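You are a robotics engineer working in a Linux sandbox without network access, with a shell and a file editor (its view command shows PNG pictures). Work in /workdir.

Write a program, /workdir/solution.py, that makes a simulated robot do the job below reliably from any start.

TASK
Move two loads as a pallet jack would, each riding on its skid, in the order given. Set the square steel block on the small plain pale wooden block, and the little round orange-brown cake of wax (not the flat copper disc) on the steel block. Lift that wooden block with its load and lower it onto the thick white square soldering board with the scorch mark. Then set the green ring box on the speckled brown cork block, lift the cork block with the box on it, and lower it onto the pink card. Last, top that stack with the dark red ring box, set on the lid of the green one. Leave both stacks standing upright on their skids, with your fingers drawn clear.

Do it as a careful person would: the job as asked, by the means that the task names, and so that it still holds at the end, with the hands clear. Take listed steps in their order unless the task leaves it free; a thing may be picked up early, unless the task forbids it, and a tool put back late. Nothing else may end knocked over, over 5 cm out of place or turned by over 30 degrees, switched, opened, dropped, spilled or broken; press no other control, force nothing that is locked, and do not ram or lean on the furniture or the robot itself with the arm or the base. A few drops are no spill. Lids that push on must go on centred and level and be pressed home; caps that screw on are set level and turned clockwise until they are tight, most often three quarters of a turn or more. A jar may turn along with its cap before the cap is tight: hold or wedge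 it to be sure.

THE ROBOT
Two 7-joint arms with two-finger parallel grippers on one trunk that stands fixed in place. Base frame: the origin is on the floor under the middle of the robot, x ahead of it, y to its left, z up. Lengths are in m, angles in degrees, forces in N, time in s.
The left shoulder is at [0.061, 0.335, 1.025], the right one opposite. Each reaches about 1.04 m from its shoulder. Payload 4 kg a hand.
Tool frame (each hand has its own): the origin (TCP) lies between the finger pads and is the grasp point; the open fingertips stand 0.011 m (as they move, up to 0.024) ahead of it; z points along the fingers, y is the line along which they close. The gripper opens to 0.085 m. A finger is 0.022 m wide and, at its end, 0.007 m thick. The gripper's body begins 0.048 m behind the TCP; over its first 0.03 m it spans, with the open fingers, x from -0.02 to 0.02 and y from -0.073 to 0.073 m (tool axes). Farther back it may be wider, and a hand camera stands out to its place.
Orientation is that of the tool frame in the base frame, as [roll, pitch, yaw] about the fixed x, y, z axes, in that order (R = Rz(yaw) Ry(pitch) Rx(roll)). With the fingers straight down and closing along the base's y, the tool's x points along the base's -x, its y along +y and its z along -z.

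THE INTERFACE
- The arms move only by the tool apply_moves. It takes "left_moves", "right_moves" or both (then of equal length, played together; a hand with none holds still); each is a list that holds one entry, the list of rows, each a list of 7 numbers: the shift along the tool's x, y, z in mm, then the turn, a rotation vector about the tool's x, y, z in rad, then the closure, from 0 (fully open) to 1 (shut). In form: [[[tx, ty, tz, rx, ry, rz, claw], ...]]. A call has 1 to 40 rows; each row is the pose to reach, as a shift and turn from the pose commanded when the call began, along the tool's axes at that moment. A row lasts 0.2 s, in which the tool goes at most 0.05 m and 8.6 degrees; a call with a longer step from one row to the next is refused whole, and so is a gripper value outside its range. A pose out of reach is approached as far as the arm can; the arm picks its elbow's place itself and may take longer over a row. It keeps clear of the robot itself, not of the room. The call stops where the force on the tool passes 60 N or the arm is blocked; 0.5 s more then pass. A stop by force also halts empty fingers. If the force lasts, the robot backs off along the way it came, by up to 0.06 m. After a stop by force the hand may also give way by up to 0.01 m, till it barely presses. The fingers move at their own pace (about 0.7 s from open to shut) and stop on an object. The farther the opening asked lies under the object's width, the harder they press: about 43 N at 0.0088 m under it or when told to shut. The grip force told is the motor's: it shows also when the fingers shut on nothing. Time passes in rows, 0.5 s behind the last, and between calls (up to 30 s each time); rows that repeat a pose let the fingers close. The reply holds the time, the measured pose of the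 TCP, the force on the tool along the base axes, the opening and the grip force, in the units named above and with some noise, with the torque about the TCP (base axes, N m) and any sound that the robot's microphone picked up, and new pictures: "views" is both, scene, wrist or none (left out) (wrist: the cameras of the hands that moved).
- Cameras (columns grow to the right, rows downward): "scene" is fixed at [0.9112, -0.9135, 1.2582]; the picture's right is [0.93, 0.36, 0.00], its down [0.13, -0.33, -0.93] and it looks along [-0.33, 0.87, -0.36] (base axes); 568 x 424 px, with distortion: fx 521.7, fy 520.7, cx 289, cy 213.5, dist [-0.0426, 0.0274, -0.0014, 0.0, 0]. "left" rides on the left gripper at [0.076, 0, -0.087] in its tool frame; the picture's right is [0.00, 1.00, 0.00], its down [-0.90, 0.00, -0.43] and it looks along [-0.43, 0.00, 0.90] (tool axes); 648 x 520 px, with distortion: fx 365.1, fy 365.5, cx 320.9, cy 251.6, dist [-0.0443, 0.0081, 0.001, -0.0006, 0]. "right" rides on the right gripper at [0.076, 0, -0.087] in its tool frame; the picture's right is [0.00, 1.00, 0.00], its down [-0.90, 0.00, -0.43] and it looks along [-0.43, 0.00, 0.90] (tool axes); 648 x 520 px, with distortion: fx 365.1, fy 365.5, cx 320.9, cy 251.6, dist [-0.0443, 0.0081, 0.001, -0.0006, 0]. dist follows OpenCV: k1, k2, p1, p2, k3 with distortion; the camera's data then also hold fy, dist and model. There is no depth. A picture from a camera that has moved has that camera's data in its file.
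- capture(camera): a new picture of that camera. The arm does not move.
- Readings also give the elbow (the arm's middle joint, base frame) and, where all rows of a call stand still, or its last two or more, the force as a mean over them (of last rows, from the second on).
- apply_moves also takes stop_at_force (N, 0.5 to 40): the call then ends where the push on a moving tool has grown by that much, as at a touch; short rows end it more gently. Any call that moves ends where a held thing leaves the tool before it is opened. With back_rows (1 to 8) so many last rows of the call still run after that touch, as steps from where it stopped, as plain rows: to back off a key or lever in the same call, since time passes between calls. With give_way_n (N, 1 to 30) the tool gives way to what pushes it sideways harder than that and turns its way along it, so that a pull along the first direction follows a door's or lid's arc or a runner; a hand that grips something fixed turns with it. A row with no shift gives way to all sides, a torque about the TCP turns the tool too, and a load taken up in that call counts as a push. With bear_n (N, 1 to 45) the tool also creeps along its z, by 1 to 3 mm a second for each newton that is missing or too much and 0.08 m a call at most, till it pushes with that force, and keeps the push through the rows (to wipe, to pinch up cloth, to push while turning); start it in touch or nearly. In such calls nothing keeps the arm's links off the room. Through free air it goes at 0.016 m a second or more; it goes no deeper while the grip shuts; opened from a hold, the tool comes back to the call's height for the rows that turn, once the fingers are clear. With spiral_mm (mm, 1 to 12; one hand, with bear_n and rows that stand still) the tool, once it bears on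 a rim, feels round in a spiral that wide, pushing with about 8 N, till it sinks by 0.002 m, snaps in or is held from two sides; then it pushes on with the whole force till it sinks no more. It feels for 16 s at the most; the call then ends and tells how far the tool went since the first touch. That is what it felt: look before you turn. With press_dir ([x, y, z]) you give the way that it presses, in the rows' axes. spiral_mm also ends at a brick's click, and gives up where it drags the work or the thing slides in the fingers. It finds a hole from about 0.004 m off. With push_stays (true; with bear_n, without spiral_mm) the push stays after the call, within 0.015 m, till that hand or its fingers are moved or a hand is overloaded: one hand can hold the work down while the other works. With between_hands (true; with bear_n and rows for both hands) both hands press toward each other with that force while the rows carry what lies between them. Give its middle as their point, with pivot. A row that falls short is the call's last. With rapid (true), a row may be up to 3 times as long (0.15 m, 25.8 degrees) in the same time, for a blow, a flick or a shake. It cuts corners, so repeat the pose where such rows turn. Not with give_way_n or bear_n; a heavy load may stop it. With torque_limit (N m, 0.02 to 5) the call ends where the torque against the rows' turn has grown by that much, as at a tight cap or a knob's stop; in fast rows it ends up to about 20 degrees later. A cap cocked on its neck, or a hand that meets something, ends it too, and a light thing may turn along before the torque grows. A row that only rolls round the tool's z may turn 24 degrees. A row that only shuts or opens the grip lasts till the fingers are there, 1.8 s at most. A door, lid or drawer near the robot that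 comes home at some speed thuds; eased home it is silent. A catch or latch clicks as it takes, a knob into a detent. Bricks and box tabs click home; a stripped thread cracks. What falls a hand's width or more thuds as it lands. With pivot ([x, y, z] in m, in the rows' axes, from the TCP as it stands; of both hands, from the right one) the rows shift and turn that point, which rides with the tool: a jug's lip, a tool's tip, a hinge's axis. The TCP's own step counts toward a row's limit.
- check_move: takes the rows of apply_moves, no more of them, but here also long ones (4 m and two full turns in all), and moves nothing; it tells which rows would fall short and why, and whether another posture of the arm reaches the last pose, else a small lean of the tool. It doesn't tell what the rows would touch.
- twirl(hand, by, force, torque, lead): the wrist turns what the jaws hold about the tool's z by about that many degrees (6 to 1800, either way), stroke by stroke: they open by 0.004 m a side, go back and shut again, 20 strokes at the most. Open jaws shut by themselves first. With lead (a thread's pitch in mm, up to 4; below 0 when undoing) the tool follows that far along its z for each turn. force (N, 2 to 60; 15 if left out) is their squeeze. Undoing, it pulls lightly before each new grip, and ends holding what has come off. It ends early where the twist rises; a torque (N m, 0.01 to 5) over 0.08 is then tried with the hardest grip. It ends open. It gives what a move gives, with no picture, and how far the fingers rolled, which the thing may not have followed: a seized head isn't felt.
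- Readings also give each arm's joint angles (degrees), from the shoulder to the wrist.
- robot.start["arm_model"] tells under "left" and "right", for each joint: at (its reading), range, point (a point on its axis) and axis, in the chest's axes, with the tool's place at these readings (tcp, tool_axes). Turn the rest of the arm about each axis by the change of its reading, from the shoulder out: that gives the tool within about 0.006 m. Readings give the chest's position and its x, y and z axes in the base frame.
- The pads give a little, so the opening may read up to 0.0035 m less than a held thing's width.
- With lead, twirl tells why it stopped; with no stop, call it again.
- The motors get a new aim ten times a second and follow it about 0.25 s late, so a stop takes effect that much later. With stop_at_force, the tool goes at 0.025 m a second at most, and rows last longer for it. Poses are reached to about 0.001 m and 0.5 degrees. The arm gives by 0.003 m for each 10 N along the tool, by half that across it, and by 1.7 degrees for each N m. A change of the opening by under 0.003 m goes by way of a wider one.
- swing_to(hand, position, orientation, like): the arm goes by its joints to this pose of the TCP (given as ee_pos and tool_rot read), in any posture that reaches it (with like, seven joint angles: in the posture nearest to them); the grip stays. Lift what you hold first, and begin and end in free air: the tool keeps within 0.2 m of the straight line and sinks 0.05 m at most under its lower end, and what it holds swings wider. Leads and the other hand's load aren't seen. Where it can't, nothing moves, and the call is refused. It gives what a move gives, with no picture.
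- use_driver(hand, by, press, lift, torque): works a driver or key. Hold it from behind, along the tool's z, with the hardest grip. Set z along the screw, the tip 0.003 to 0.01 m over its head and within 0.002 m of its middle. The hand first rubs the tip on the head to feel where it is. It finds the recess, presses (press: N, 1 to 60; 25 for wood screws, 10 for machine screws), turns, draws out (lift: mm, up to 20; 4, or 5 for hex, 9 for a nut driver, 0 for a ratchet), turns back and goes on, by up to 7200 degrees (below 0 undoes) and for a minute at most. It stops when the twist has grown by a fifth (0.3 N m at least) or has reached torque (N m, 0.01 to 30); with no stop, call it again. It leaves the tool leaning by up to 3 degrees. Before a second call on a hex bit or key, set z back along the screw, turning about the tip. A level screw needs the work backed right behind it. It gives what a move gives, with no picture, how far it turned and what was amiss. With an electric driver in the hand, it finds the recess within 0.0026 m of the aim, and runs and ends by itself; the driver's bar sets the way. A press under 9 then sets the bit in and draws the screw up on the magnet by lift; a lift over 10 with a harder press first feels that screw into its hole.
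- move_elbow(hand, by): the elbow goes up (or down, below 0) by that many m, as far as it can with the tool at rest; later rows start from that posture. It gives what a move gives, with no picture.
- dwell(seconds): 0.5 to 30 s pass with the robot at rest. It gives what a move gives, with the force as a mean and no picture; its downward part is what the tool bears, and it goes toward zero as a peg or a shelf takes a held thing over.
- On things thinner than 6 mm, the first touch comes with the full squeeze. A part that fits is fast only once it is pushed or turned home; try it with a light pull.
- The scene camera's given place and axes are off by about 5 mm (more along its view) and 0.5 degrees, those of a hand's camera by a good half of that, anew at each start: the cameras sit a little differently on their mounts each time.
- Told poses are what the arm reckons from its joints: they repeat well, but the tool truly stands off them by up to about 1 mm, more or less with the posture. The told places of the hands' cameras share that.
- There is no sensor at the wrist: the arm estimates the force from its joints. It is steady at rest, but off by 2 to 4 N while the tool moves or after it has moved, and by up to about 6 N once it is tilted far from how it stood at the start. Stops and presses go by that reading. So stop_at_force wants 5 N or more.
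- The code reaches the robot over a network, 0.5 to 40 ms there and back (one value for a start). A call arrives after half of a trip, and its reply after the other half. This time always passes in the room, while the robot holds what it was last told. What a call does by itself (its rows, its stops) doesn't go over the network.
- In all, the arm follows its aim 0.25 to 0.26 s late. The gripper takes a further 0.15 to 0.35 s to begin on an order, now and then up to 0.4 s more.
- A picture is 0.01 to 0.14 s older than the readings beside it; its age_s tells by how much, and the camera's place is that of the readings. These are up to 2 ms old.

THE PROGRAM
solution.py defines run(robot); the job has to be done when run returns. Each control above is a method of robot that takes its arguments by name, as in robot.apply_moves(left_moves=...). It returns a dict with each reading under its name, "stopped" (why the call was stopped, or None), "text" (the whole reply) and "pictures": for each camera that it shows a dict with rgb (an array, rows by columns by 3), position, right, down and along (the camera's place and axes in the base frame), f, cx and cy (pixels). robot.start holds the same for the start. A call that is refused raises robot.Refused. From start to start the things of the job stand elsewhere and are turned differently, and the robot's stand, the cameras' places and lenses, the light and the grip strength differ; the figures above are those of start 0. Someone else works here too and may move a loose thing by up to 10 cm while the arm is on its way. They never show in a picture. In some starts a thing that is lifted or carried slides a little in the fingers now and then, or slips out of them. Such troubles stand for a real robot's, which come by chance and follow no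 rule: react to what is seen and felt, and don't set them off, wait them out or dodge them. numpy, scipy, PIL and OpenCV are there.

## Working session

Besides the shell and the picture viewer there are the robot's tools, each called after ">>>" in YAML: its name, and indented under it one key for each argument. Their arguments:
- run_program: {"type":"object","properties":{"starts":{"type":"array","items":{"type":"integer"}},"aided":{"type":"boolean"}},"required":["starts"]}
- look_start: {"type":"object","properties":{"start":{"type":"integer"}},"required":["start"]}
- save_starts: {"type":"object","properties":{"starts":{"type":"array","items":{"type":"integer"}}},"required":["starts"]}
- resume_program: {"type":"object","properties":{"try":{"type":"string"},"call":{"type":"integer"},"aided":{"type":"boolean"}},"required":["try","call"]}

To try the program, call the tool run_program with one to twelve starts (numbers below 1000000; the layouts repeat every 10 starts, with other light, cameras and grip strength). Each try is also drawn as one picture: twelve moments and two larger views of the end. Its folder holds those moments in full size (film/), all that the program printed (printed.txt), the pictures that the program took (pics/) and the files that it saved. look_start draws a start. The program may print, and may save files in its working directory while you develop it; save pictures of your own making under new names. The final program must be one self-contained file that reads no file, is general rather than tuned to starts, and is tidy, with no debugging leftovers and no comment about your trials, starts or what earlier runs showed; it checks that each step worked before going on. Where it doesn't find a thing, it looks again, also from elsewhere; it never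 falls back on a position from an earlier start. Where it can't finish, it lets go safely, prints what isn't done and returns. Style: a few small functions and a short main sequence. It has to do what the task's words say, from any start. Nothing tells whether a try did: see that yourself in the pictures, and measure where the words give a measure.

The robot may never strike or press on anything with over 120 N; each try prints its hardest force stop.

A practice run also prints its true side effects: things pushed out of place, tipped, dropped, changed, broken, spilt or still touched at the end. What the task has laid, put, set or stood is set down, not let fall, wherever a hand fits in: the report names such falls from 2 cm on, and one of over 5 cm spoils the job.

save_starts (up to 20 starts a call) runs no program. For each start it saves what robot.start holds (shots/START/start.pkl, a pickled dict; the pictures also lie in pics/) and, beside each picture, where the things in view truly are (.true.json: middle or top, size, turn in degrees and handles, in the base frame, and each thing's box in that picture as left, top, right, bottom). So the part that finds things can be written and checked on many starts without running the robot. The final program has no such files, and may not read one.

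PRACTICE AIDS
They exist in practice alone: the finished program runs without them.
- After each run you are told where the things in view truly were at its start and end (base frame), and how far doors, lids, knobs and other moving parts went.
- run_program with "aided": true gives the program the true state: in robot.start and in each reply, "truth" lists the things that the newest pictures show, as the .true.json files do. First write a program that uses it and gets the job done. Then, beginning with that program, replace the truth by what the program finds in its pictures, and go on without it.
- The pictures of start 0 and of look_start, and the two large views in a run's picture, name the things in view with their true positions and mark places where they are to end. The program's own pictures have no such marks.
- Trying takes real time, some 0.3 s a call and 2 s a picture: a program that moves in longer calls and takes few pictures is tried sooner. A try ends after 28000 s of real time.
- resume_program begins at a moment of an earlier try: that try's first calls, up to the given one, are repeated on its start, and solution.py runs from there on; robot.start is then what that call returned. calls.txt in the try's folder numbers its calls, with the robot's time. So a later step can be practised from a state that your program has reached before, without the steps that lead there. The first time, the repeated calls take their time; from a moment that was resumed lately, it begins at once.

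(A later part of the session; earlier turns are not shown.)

View /workdir/dev/g0.png

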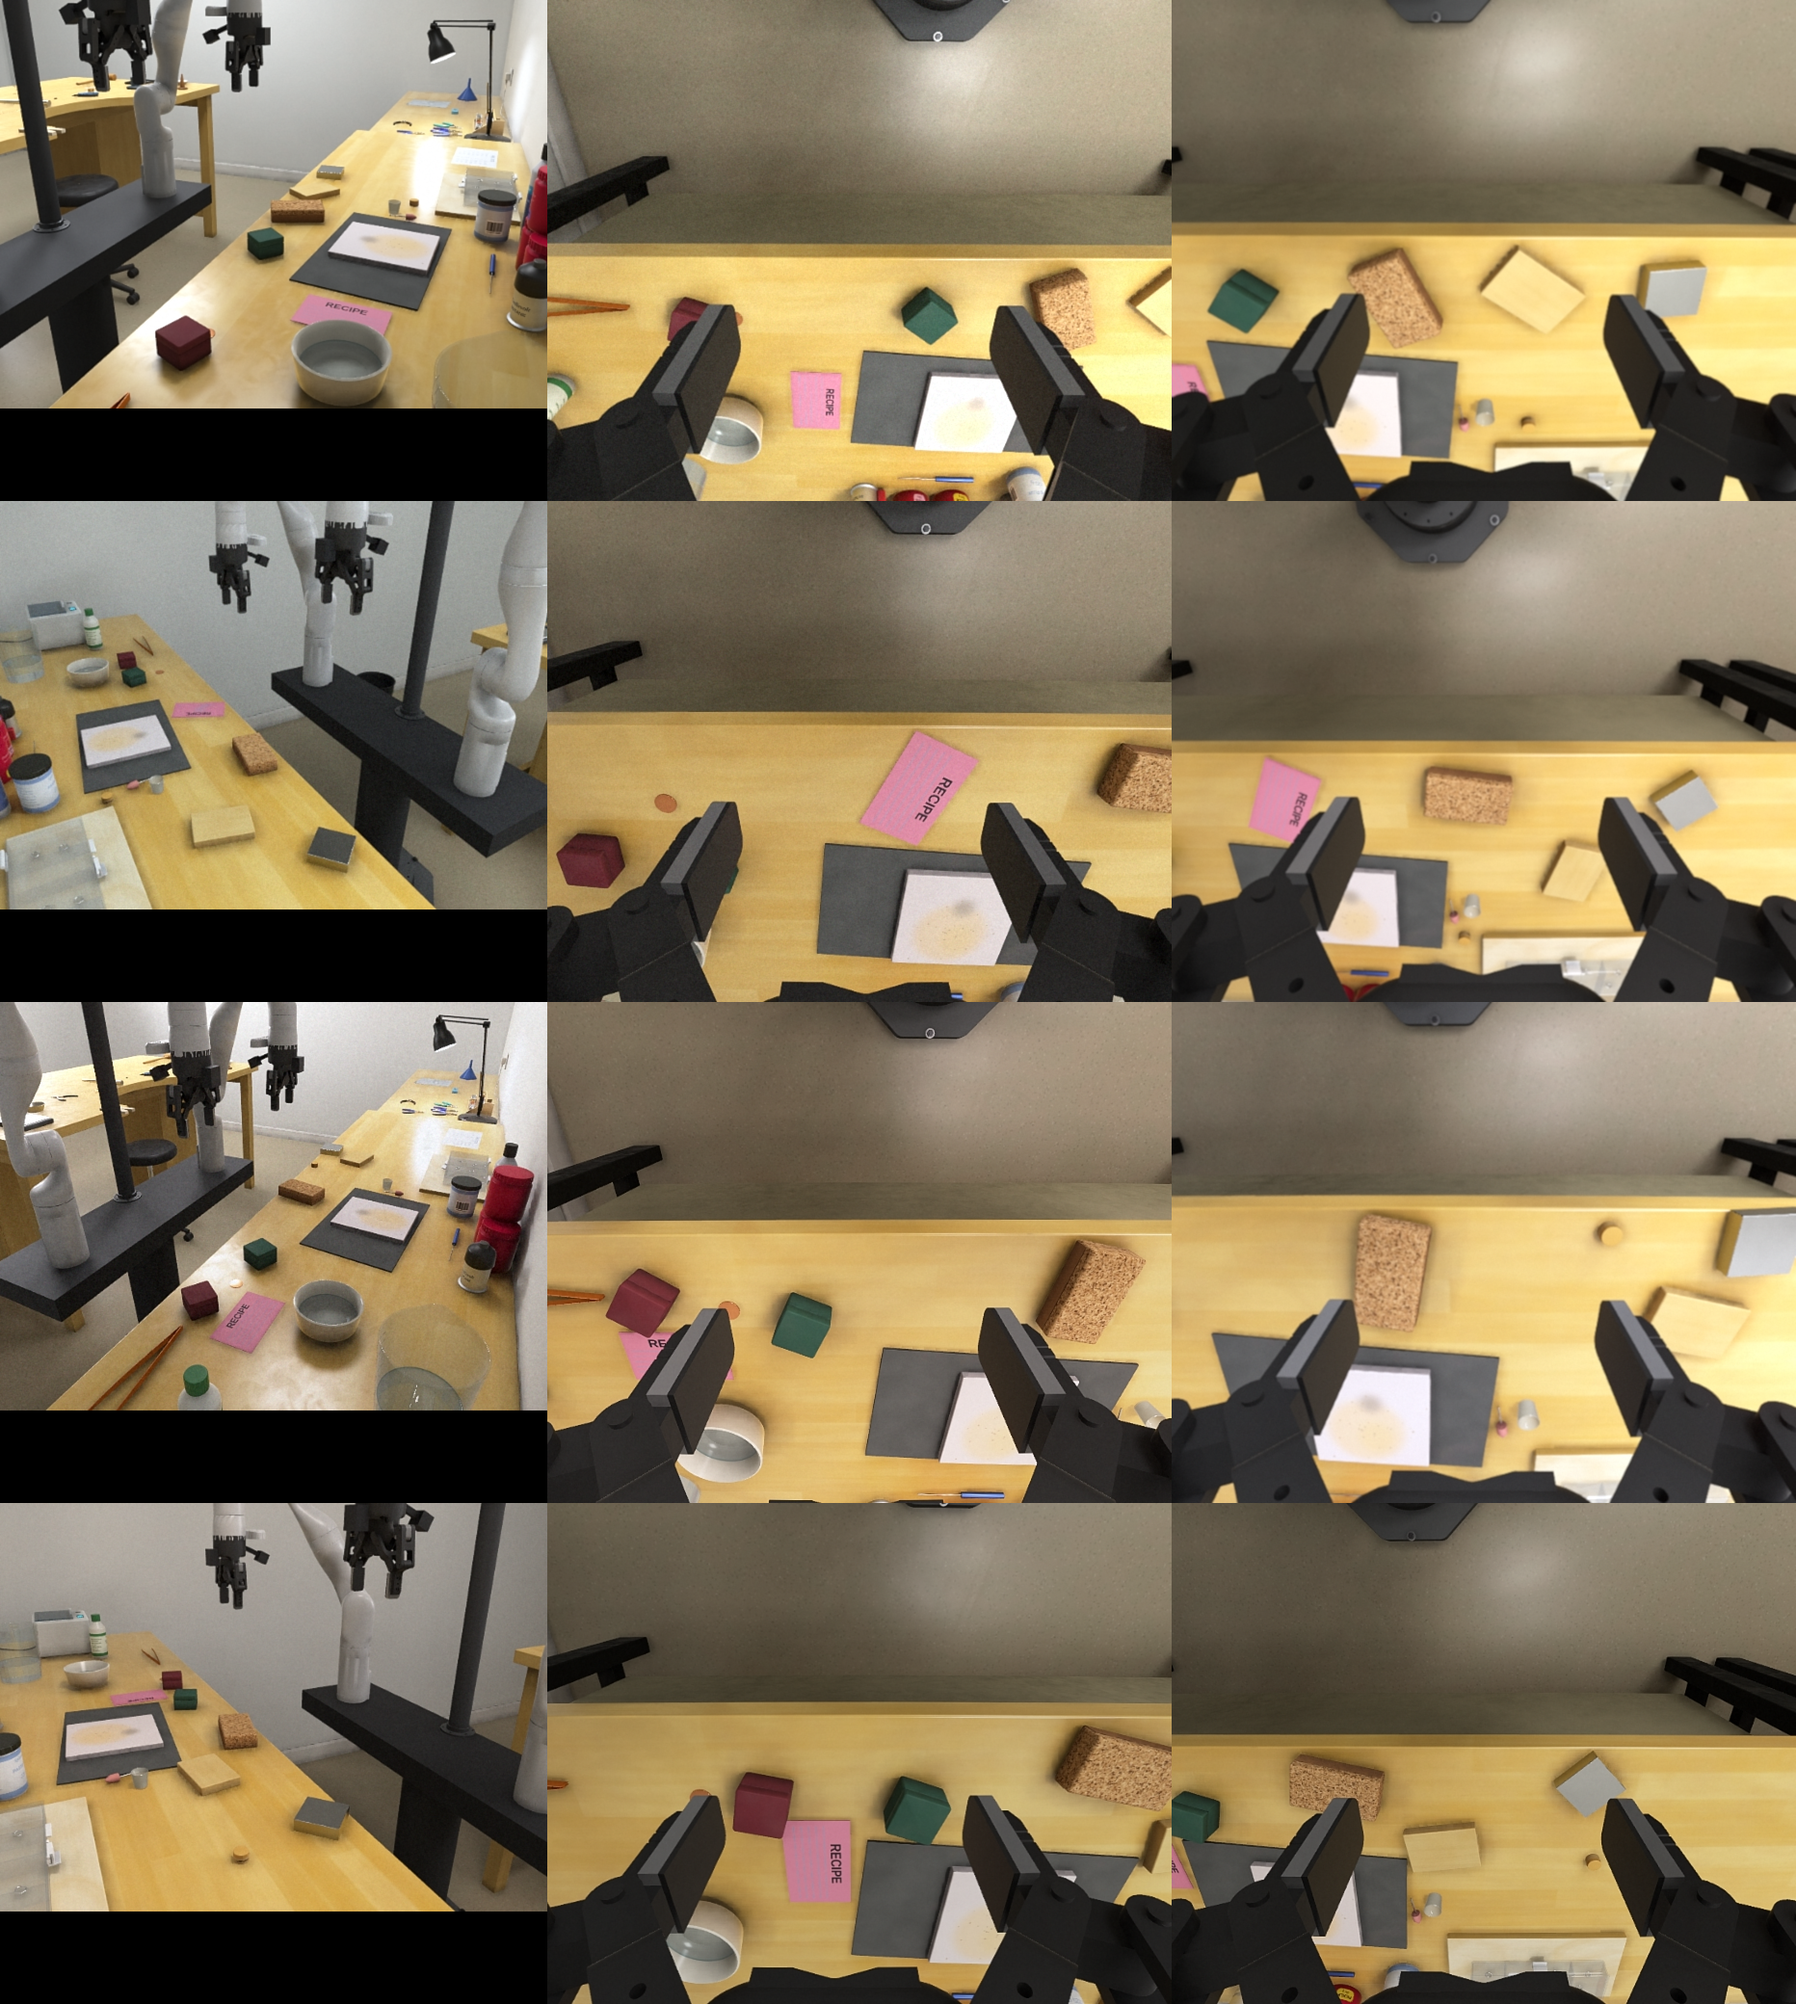

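View /workdir/dev/g1.png

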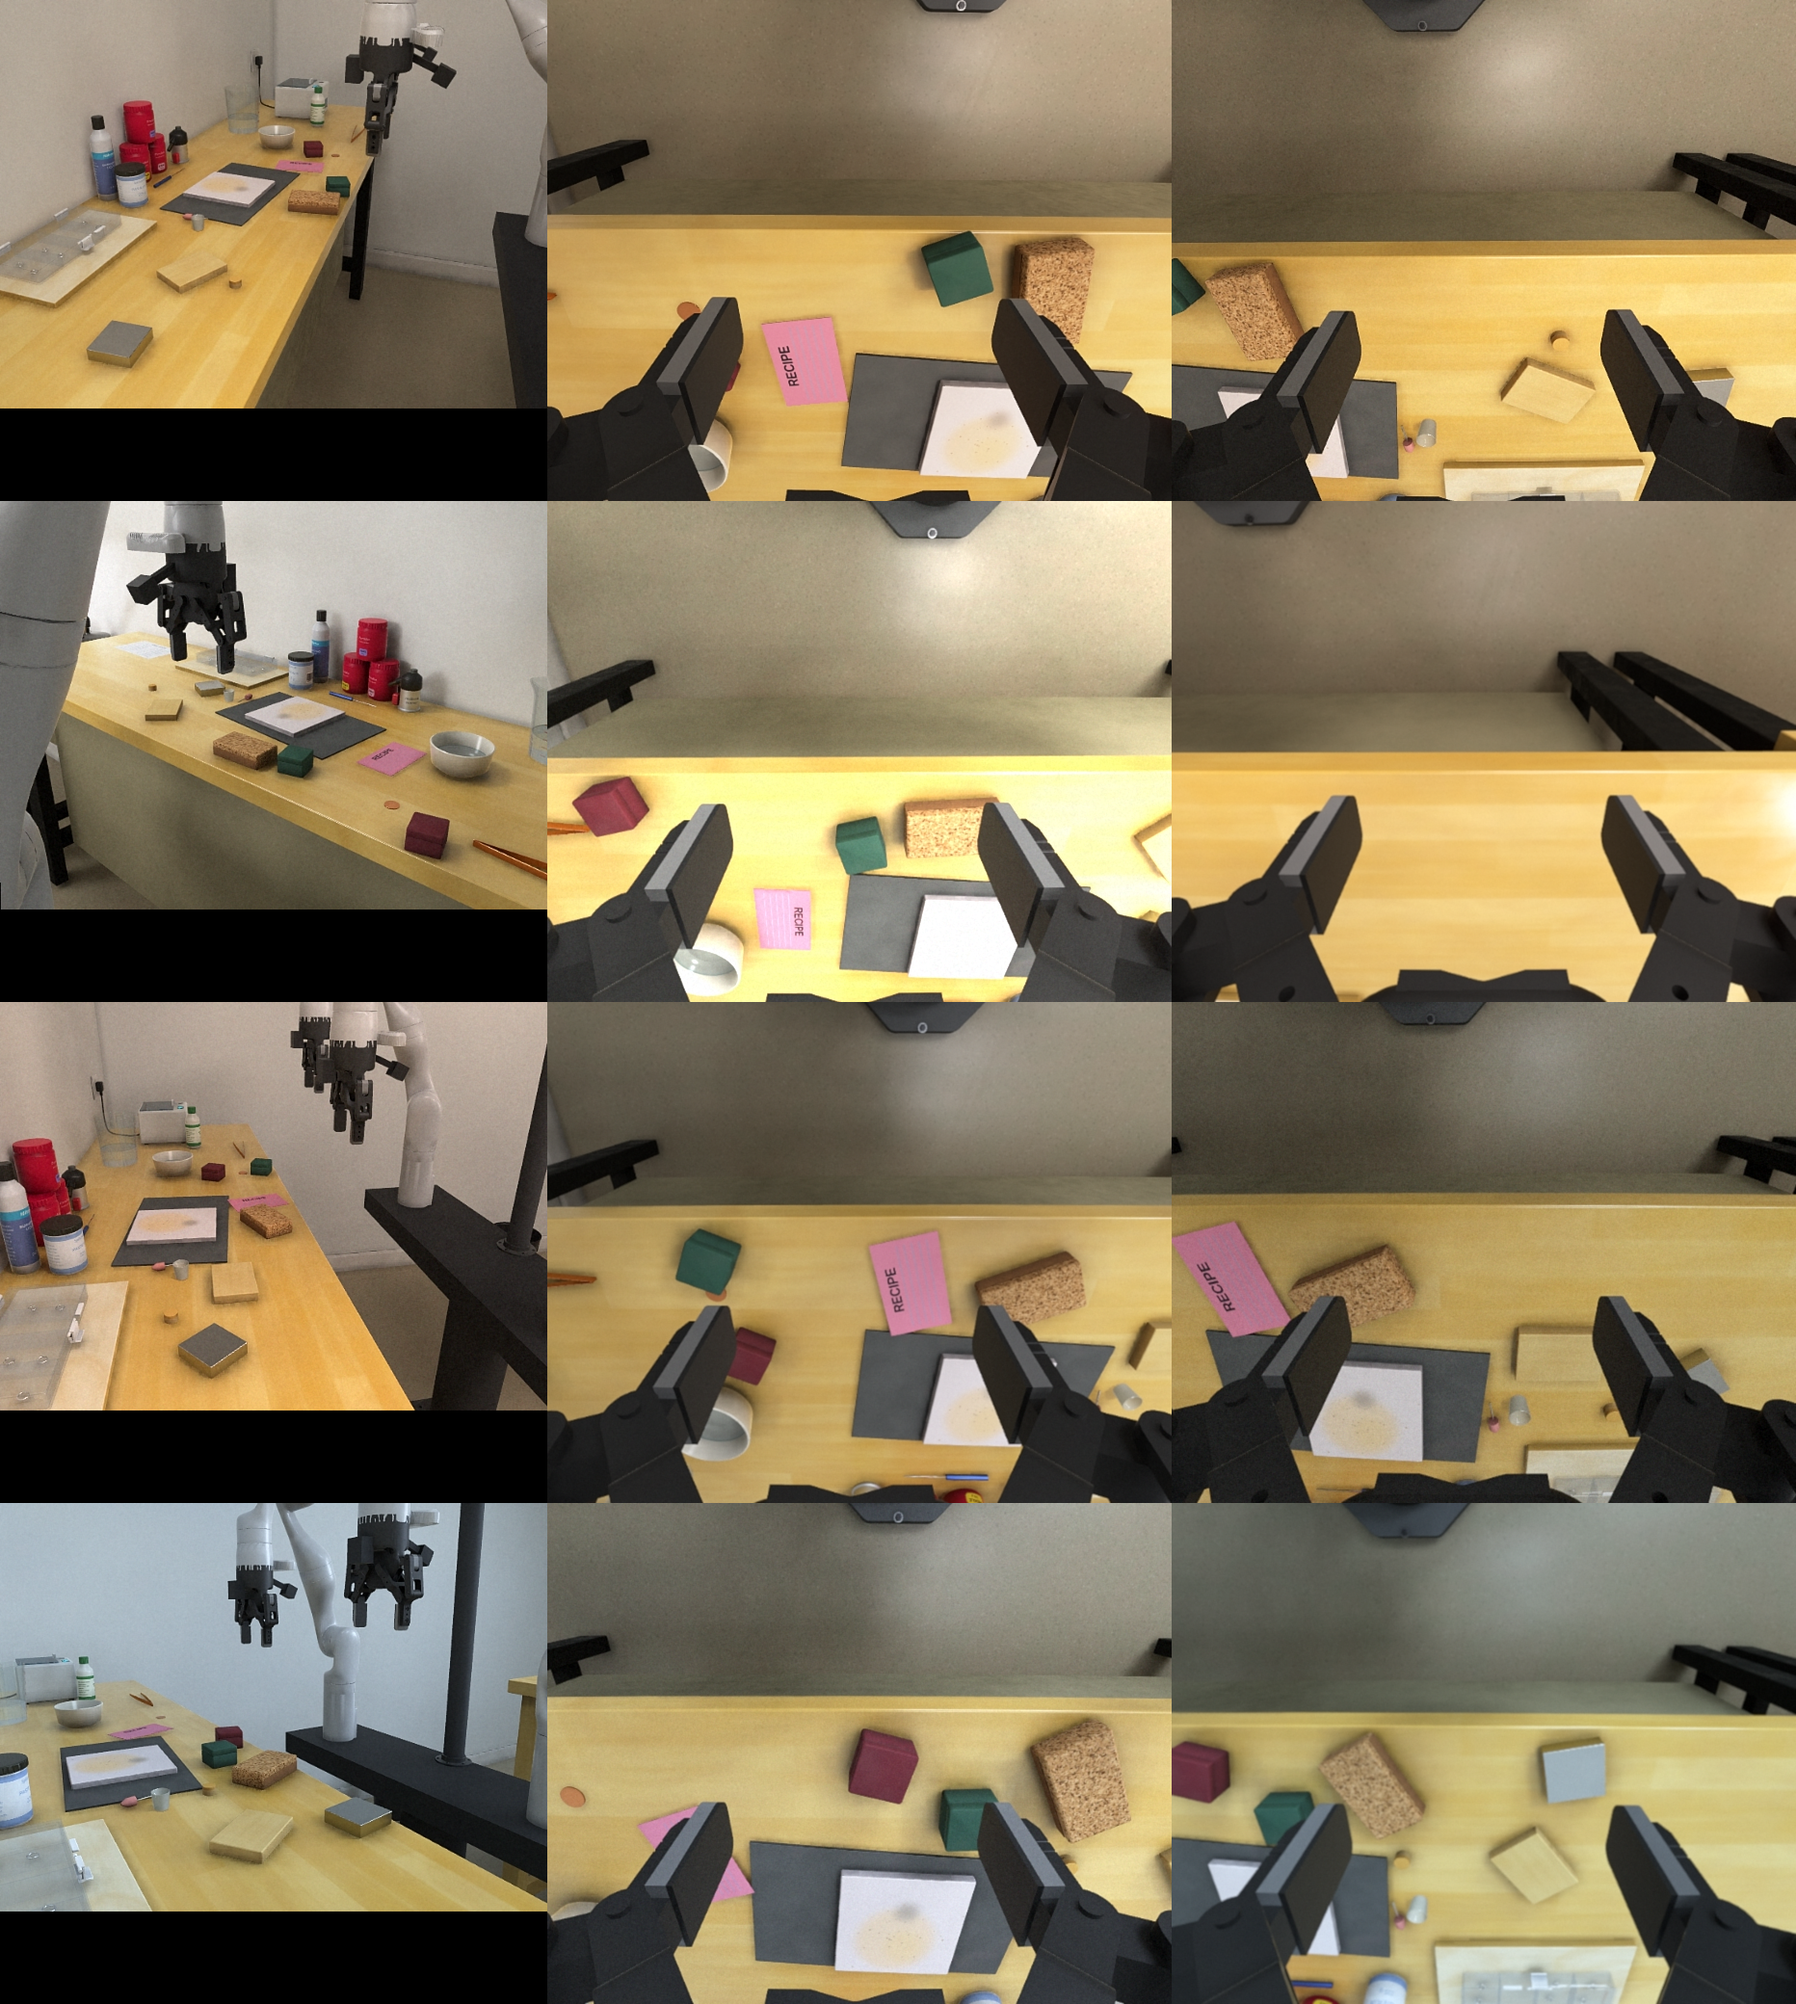

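View /workdir/dev/g2.png

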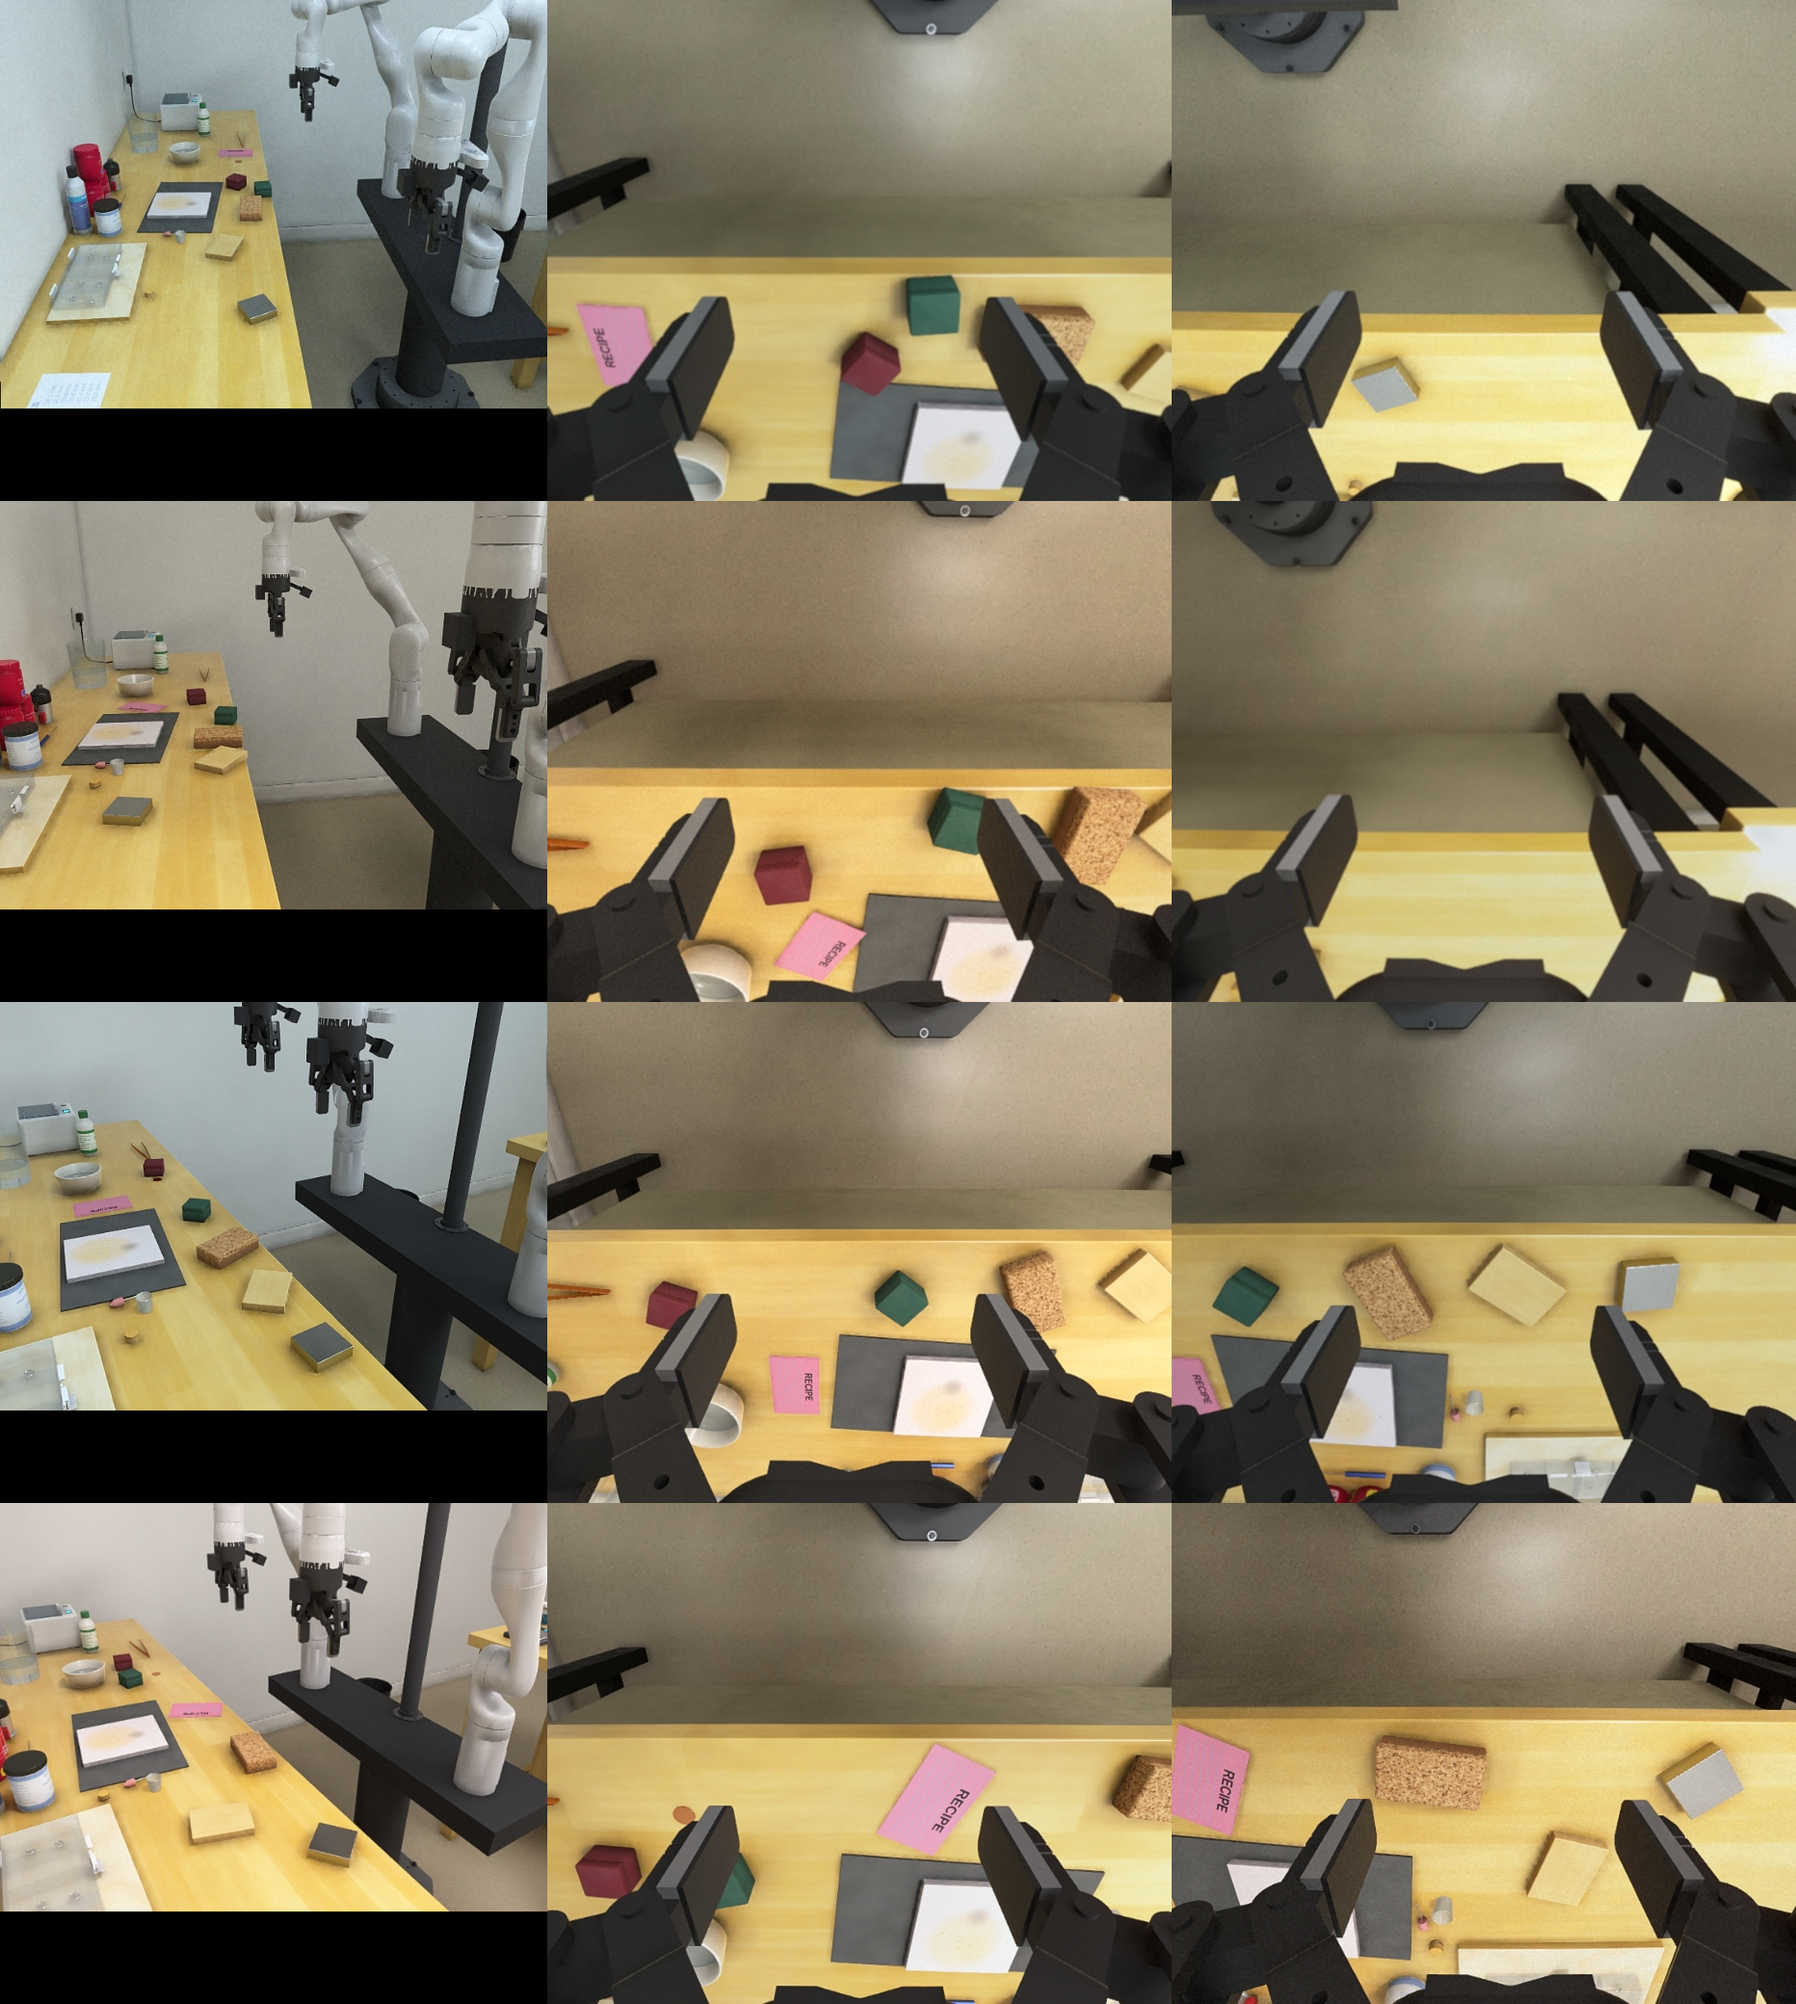

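```bash
cd /workdir; cat > solution.py <<'E'
import numpy as np, pickle, time
from scipy.spatial.transform import Rotation as Rot

def pose(heading, tilt):
    return Rot.from_euler('xyz',[180,-tilt,heading],degrees=True)

def run(robot):
    st={'r':robot.start}
    log=[]
    def cur(h):
        r=st['r']; return np.array(r[h+'_ee_pos']), Rot.from_euler('xyz',r[h+'_tool_rot'],degrees=True)
    def go(goals, claw=0, views='none'):
        n=1
        d={}
        for h,(p,R) in goals.items():
            p0,R0=cur(h)
            dp=R0.inv().apply(np.array(p)-p0); dr=(R0.inv()*R).as_rotvec()
            d[h]=(dp,dr)
            n=max(n,int(np.ceil(np.linalg.norm(dp)/0.04)),int(np.ceil(np.linalg.norm(dr)/0.14)))
        kw={h+'_moves':[[[*(dp*1000*k/n),*(dr*k/n),claw] for k in range(1,n+1)]] for h,(dp,dr) in d.items()}
        t=time.time()
        r=robot.apply_moves(views=views,**kw); st['r']=r
        print('go',n,r['clock'],r['stopped'],[(r[h+'_ee_pos'],r[h+'_tool_rot'],r[h+'_joint angles'],r[h+'_contact_force']) for h in goals], round(time.time()-t,1))
        if views!='none': log.append({k:v for k,v in r.items()})
        return r
    print(robot.check_move(left_moves=[[[0,0,0,0,0,1.5,0]]])['text'])
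    print(robot.check_move(left_moves=[[[0,0,0,0,0,-1.5,0]]])['text'])
    print(robot.check_move(left_moves=[[[-600,0,0,0,0,0,0]]]))
    r=robot.check_move(left_moves=[[[0,0,0,0,0,1.5,0]]])
    j=st['r']
    go({'left':((0.5,0.3,1.15),pose(90,0)),'right':((0.5,-0.3,1.15),pose(90,0))})
    go({'left':((0.55,0.3,1.15),pose(0,10)),'right':((0.55,-0.3,1.15),pose(0,10))},views='both')
    go({'left':((0.7,0.3,1.15),pose(0,25)),'right':((0.7,-0.3,1.15),pose(0,25))},views='wrist')
    go({'left':((0.7,0.15,1.1),pose(0,20)),'right':((0.7,-0.15,1.1),pose(0,20))},views='wrist')
    r=go({'left':((0.55,0.15,1.05),pose(0,10)),'right':((0.55,-0.15,1.05),pose(0,10))},views='wrist')
    print(r['text'])
    pickle.dump(log,open('log.pkl','wb'))
E
```

```text
(no output)
```

>>> run_program:
  starts: [5]
  aided: true

```text
start 5: the program ran to its end; ended at 10 s after 9 calls; force stops 0; side effects: none; picture: runs/002_start5/film.png
truly, at the start (base frame, m): steel bench block middle [0.799, 0.216, 0.862], turned 154.0 degrees; wooden block middle [0.631, 0.184, 0.861], turned 43.0 degrees; beeswax cake middle [0.71, 0.338, 0.86], turned 163.0 degrees; steel bench block top [0.799, 0.216, 0.872], turned 146.0 degrees; soldering board top [0.801, -0.065, 0.868], turned -90.0 degrees; ring box middle [0.613, -0.218, 0.865], turned -75.0 degrees; sanding block middle [0.591, -0.113, 0.868], turned 93.0 degrees; index card middle [0.767, -0.328, 0.854], turned -3.0 degrees; ring box middle [0.557, -0.499, 0.865], turned -76.0 degrees; green ring box lid middle [0.613, -0.218, 0.885], turned to -0.0 degrees (shut 0.0, open 95.0); copper blank middle [0.62, -0.41, 0.854], turned -90.0 degrees; red ring box lid middle [0.557, -0.499, 0.885], turned to -0.0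 degrees (shut 0.0, open 95.0)
truly, at the end (base frame, m): steel bench block middle [0.799, 0.216, 0.862], turned 154.0 degrees; wooden block middle [0.631, 0.184, 0.861], turned 43.0 degrees; beeswax cake middle [0.71, 0.338, 0.86], turned 163.0 degrees; steel bench block top [0.799, 0.216, 0.872], turned 146.0 degrees; soldering board top [0.801, -0.065, 0.868], turned -90.0 degrees; ring box middle [0.613, -0.218, 0.865], turned -75.0 degrees; sanding block middle [0.591, -0.113, 0.868], turned 93.0 degrees; index card middle [0.767, -0.328, 0.854], turned -3.0 degrees; ring box middle [0.557, -0.499, 0.865], turned -76.0 degrees; green ring box lid middle [0.613, -0.218, 0.885], turned to -0.0 degrees (shut 0.0, open 95.0); small cup middle [0.786, 0.132, 0.866], turned -90.0 degrees; slate tile middle [0.792, -0.078, 0.855], turned -96.0 degrees; soldering board middle [0.801, -0.065, 0.862], turned -94.0 degrees; copper blank middle [0.62, -0.41, 0.854], turned -90.0 degrees; polishing point middle [0.809, 0.1, 0.86], turned -82.0 degrees; red ring box lid middle [0.557, -0.499, 0.885], turned to -0.0 degrees (shut 0.0, open 95.0)
truly, parts that move: green ring box lid turns from 0 (shut) to 95 (open) degrees: -0 at the start, -0 to -0 on the way, -0 at the end; red ring box lid turns from 0 (shut) to 95 (open) degrees: -0 at the start, -0 to -0 on the way, -0 at the end; findings box catch turns from 0 (shut) to 80 (open) degrees: -0 at the start, -0 to -0 on the way, -0 at the end
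.877], 'now': -0.0, 'shut_open': [0.0, 95.0]}, {'name': 'copper blank', 'centre': [0.62, -0.41, 0.854], 'size': [0.025, 0.025, 0.002], 'yaw': -90.0, 'tilt': 0, 'foot_top_z': [0.853, 0.855]}, {'name': 'red ring box lid', 'centre': [0.557, -0.499, 0.885], 'handles': [[0.533, -0.505, 0.884]], 'moves': 'turns', 'axis': [-0.24, 0.97, 0.0], 'pivot': [0.582, -0.493, 0.877], 'now': -0.0, 'shut_open': [0.0, 95.0]}], 'pictures': {}}
go 12 3.1 None [([0.4997, 0.2989, 1.1501], [-180.0, 0.1, 90.0], [6.4, 17.7, 4.0, 66.1, -1.3, 96.3, -92.7], [0.7, -0.2, 0.7]), ([0.5002, -0.2997, 1.1495], [-179.7, 0.0, 90.0], [-23.0, 23.4, -45.5, 64.6, 16.6, 98.4, 72.3], [0.3, 0.2, -0.8])] 2.7
go 12 6.1 None [([0.5504, 0.3014, 1.15], [-180.0, -9.8, 0.0], [-3.1, 17.9, -10.2, 67.0, 4.2, 85.6, -6.3], [0.1, -1.0, -0.2]), ([0.5503, -0.3007, 1.1511], [-179.9, -10.1, -0.3], [-13.9, 19.3, -27.4, 66.8, 10.8, 86.0, -11.6], [-1.4, 0.2, 0.1])] 5.4
go 4 7.5 None [([0.7001, 0.2995, 1.1498], [-179.9, -25.0, 0.1], [-1.0, 28.4, -8.6, 55.5, 7.0, 71.4, -6.6], [2.0, 0.5, -1.5]), ([0.6988, -0.2987, 1.1504], [179.9, -25.0, 0.2], [-8.6, 29.8, -24.4, 55.2, 16.9, 72.5, -11.6], [-1.5, 0.0, 1.1])] 3.0
go 4 8.9 None [([0.699, 0.1497, 1.1008], [-179.9, -20.2, -0.2], [14.7, 36.7, -9.2, 48.5, 13.0, 76.4, -22.1], [0.1, 1.0, -0.1]), ([0.7003, -0.1499, 1.1], [179.8, -20.2, 0.1], [9.6, 38.2, -22.4, 47.9, 22.9, 77.8, -26.6], [-3.1, -0.6, -0.1])] 2.9
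go 4 10.3 None [([0.5496, 0.1505, 1.0503], [179.8, -10.5, 0.0], [14.8, 23.0, -11.3, 78.1, 9.1, 69.9, -27.3], [-0.8, -1.1, -0.4]), ([0.5498, -0.1509, 1.0499], [-179.9, -10.4, -0.1], [5.0, 24.9, -27.1, 77.6, 16.9, 71.3, -33.4], [-1.5, 1.1, 1.2])] 3.3
clock: 10.3
left_ee_pos: [0.5496, 0.1505, 1.0503]
left_tool_rot: [179.8, -10.5, 0.0]
left_contact_force: [-0.8, -1.1, -0.4]
left_torque: [0.22, -0.2, 0.2]
left_gripper_width: 0.0853
left_grasp_force: 0.1
left_joint angles: [14.8, 23.0, -11.3, 78.1, 9.1, 69.9, -27.3]
left_elbow: [0.2189, 0.2929, 1.4131]
right_ee_pos: [0.5498, -0.1509, 1.0499]
right_tool_rot: [-179.9, -10.4, -0.1]
right_contact_force: [-1.5, 1.1, 1.2]
right_torque: [-0.12, -0.07, -0.11]
right_gripper_width: 0.0853
right_grasp_force: 0.1
right_joint angles: [5.0, 24.9, -27.1, 77.6, 16.9, 71.3, -33.4]
right_elbow: [0.235, -0.321, 1.408]
left joints allow a turn about the tool's z of: [240.0, -160.0]
right joints allow a turn about the tool's z of: [160.0, -240.0]
chest position: [-0.0002, 0.0, 1.025]
chest axes: [[1.0, 0.0, 0.0001], [0.0, 1.0, 0.0], [-0.0001, 0.0, 1.0]]
```

```bash
cd /workdir; ls -R runs/002_start5 | head -50; head -c 2500 runs/002_start5/printed.txt; cat runs/002_start5/calls.txt | cut -c1-200
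python3 - <<'E'
import pickle,numpy as np,cv2
log=pickle.load(open('/workdir/runs/002_start5/log.pkl','rb'))
rows=[np.hstack([r['pictures']['right']['rgb'],r['pictures']['left']['rgb']]) for r in log]
im=np.vstack([np.hstack(rows[:2])[:, :1296*2], np.hstack(rows[2:])])
cv2.imwrite('/workdir/dev/a.png',cv2.resize(im,None,fx=0.7,fy=0.7,interpolation=cv2.INTER_AREA)[:,:,::-1])
cv2.imwrite('/workdir/dev/b.png',cv2.resize(log[0]['pictures']['scene']['rgb'],None,fx=1.5,fy=1.5,interpolation=cv2.INTER_CUBIC)[:,:,::-1])
E
```

```text
runs/002_start5:
calls.txt
film
film.png
log.pkl
pics
printed.txt
solution.py

runs/002_start5/film:
00_0s.png
01_0s.png
02_0s.png
03_6s.png
04_6s.png
05_6s.png
06_6s.png
07_6s.png
08_6s.png
09_10s.png
10_10s.png
11_10s.png

runs/002_start5/pics:
000_left.json
000_left.png
000_right.json
000_right.png
000_scene.json
000_scene.png
006_left.json
006_left.png
006_right.json
006_right.png
006_scene.json
006_scene.png
007_left.json
007_left.png
007_right.json
007_right.png
008_left.json
008_left.png
008_right.json
008_right.png
009_left.json
009_left.png
009_right.json
009_right.png
every row is in reach
every row is in reach
{'stopped': None, 'text': 'left hand would fall short: row 1 (row 1: joint 4 at its end (1 is at the shoulder); short by 0.385 m and 0.0 degrees; no clear posture reaches the last pose from here)', 'left hand would fall short': 'row 1 (row 1: joint 4 at its end (1 is at the shoulder); short by 0.385 m and 0.0 degrees; no clear posture reaches the last pose from here)', 'truth': [{'name': 'steel bench block', 'centre': [0.799, 0.216, 0.862], 'size': [0.064, 0.064, 0.019], 'yaw': 154.0, 'tilt': 0, 'foot_top_z': [0.853, 0.872]}, {'name': 'wooden block', 'centre': [0.631, 0.184, 0.861], 'size': [0.1, 0.07, 0.016], 'yaw': 43.0, 'tilt': 0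, 'foot_top_z': [0.853, 0.869]}, {'name': 'beeswax cake', 'centre': [0.71, 0.338, 0.86], 'size': [0.02, 0.02, 0.014], 'yaw': 163.0, 'tilt': 0, 'foot_top_z': [0.853, 0.867]}, {'name': 'steel bench block', 'top': [0.799, 0.216, 0.872], 'size': [0.056, 0.056], 'yaw': 146.0}, {'name': 'soldering board', 'top': [0.801, -0.065, 0.868], 'size': [0.124, 0.14], 'yaw': -90.0}, {'name': 'ring box', 'centre': [0.613, -0.218, 0.865], 'size': [0.05, 0.05, 0.024], 'yaw': -75.0, 'tilt': 0, 'foot_top_z': [0.853, 0.877]}, {'name': 'sanding block', 'centre': [0.591, -0.113, 0.868], 'size': [0.11, 0.062, 0.03], 'yaw': 93.0, 'tilt': 0, 'foot_top_z': [0.853, 0.883]}, {'name': 'index card', 'centre': [0.767, -0.328, 0.854], 'size': [0.127, 0.076, 0.002], 'yaw': -3.0, 'tilt': 0, 'foot_top_z': [0.852, 0.856]}, {'name': 'ring box', 'centre': [0.557, -0.499, 0.865], 'size': [0.05, 0.05, 0.024], 'yaw': -76.0, 'tilt': 0, 'foot_top_z': [0.853, 0.877]}, {'name': 'green ring box lid', 'centre': [0.613, -0.218, 0.885], 'handles': [[0.589, -0.224, 0.884]], 'moves': 'turns', 'axis': [-0.25, 0.97, 0.0], 'pivot': [0.638, -0.212, 0.877], 'now': -0.0, 'shut_open': [0.0, 95.0]}, {'name': 'copper blank', 'centre': [0.62, -0.41, 0.854], 'size': [0.025, 0.025, 0.002], 'yaw': -90.0, 'tilt': 0, 'foot_top_z': [0.853, 0.855]}, {'name': 'red ring box lid', 'centre': [0.557, -0.499, 0.885], 'handles': [[0.533, -0.505, 0.884]], 'moves': 'turns', 'axis': [-0.24, 0.97, 0.0], 'pivot': [0.582, -0.493, 0.877], 'now': -0.0, 'shut_open': [0.0, 95.0]}], 'pictures': {}}
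go 12 3.1 None [([0.4997, 0.2989, 1.1501], [-180.0, 0.1, 90.0], [6.4, 17.7, 4.0, 66.1, -1.3, 96.3, -92.7], [0.7, -0.2, 0.7]), ([0.5002, -0.2997, 1.1495], [-179.7, 0.0, 90.0], [-23.0, 23.4, -45.5, 64.6, 16.6, 98.4, 72.3], [0.3, 0.2, -0.8])] 2.7
go 12 6.1 None [([0.5504, 0.3014, 1 0.1 s check_move
2 0.1 s check_move
3 0.1 s check_move
4 0.2 s check_move
5 3.1 s apply_moves
6 6.1 s apply_moves
7 7.5 s apply_moves
8 8.9 s apply_moves
9 10.3 s apply_moves
```

View /workdir/dev/a.png

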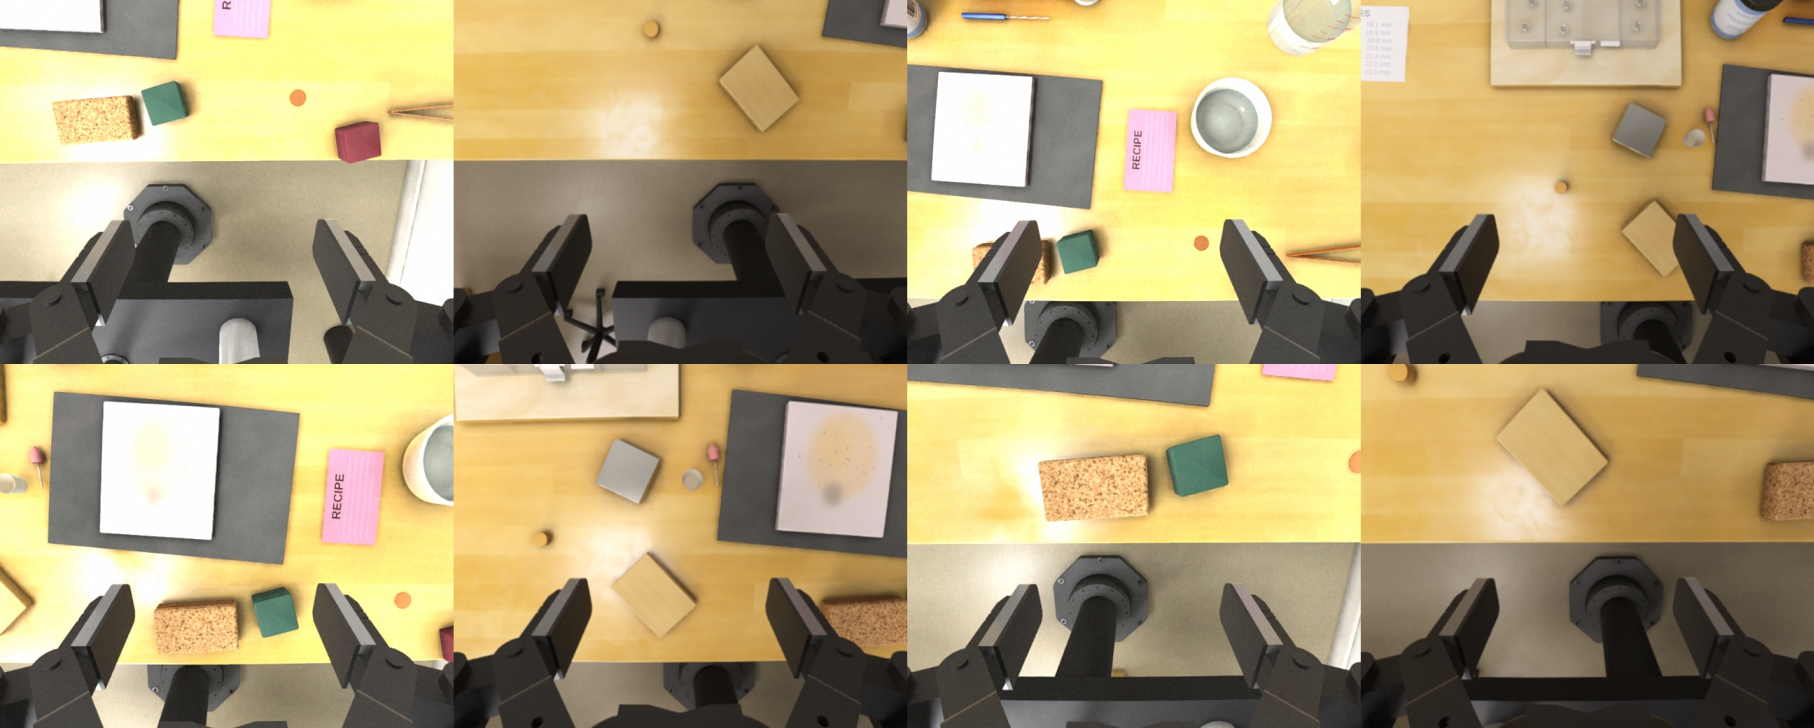

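```bash
cd /workdir; cat > solution.py <<'E'
import numpy as np, pickle, time
from scipy.spatial.transform import Rotation as Rot

def run(robot):
    log=[]
    def sw(h,p,R,like=None):
        try:
            r=robot.swing_to(hand=h,position=list(p),orientation=list(R.as_euler('xyz',degrees=True)),**({'like':like} if like else {}))
            print(r['clock'],r[h+'_ee_pos'],r[h+'_tool_rot'],r[h+'_joint angles'],r['stopped'])
        except robot.Refused as e: print('refused',e)
    E=lambda *a: Rot.from_euler('xyz',a,degrees=True)
    sw('left',(0.55,0.25,1.05),E(180,0,0),[0,20,0,70,0,90,0])
    sw('right',(0.55,-0.1,1.15),E(180,-100,90))
    sw('right',(0.55,-0.02,1.12),E(180,-115,90))
    for claw in (0,0.27):
        robot.apply_moves(left_moves=[[[0,0,0,0,0,0,claw]]])
        log.append(robot.capture(camera='right'))
        print(log[-1]['text'])
    r=robot.apply_moves(left_moves=[[[0,0,0,0,0,np.pi/8*k,0.27] for k in range(1,5)]])
    print(r['text'])
    log.append(robot.capture(camera='right'))
    log[-1].update({k:v for k,v in r.items() if k!='pictures'})
    r=robot.apply_moves(left_moves=[[[0,0,0,0,0,0,0]]])
    log.append(robot.capture(camera='right'))
    log[-1].update({k:v for k,v in r.items() if k!='pictures'})
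    for c in (0.1,0.2,0.3,0.5,0.6,0.8,1.0):
        r=robot.apply_moves(left_moves=[[[0,0,0,0,0,0,c]]]); print(c,r['left_gripper_width'],r['left_grasp_force'],r['clock'])
    pickle.dump(log,open('log.pkl','wb'))
E
```

```text
(no output)
```

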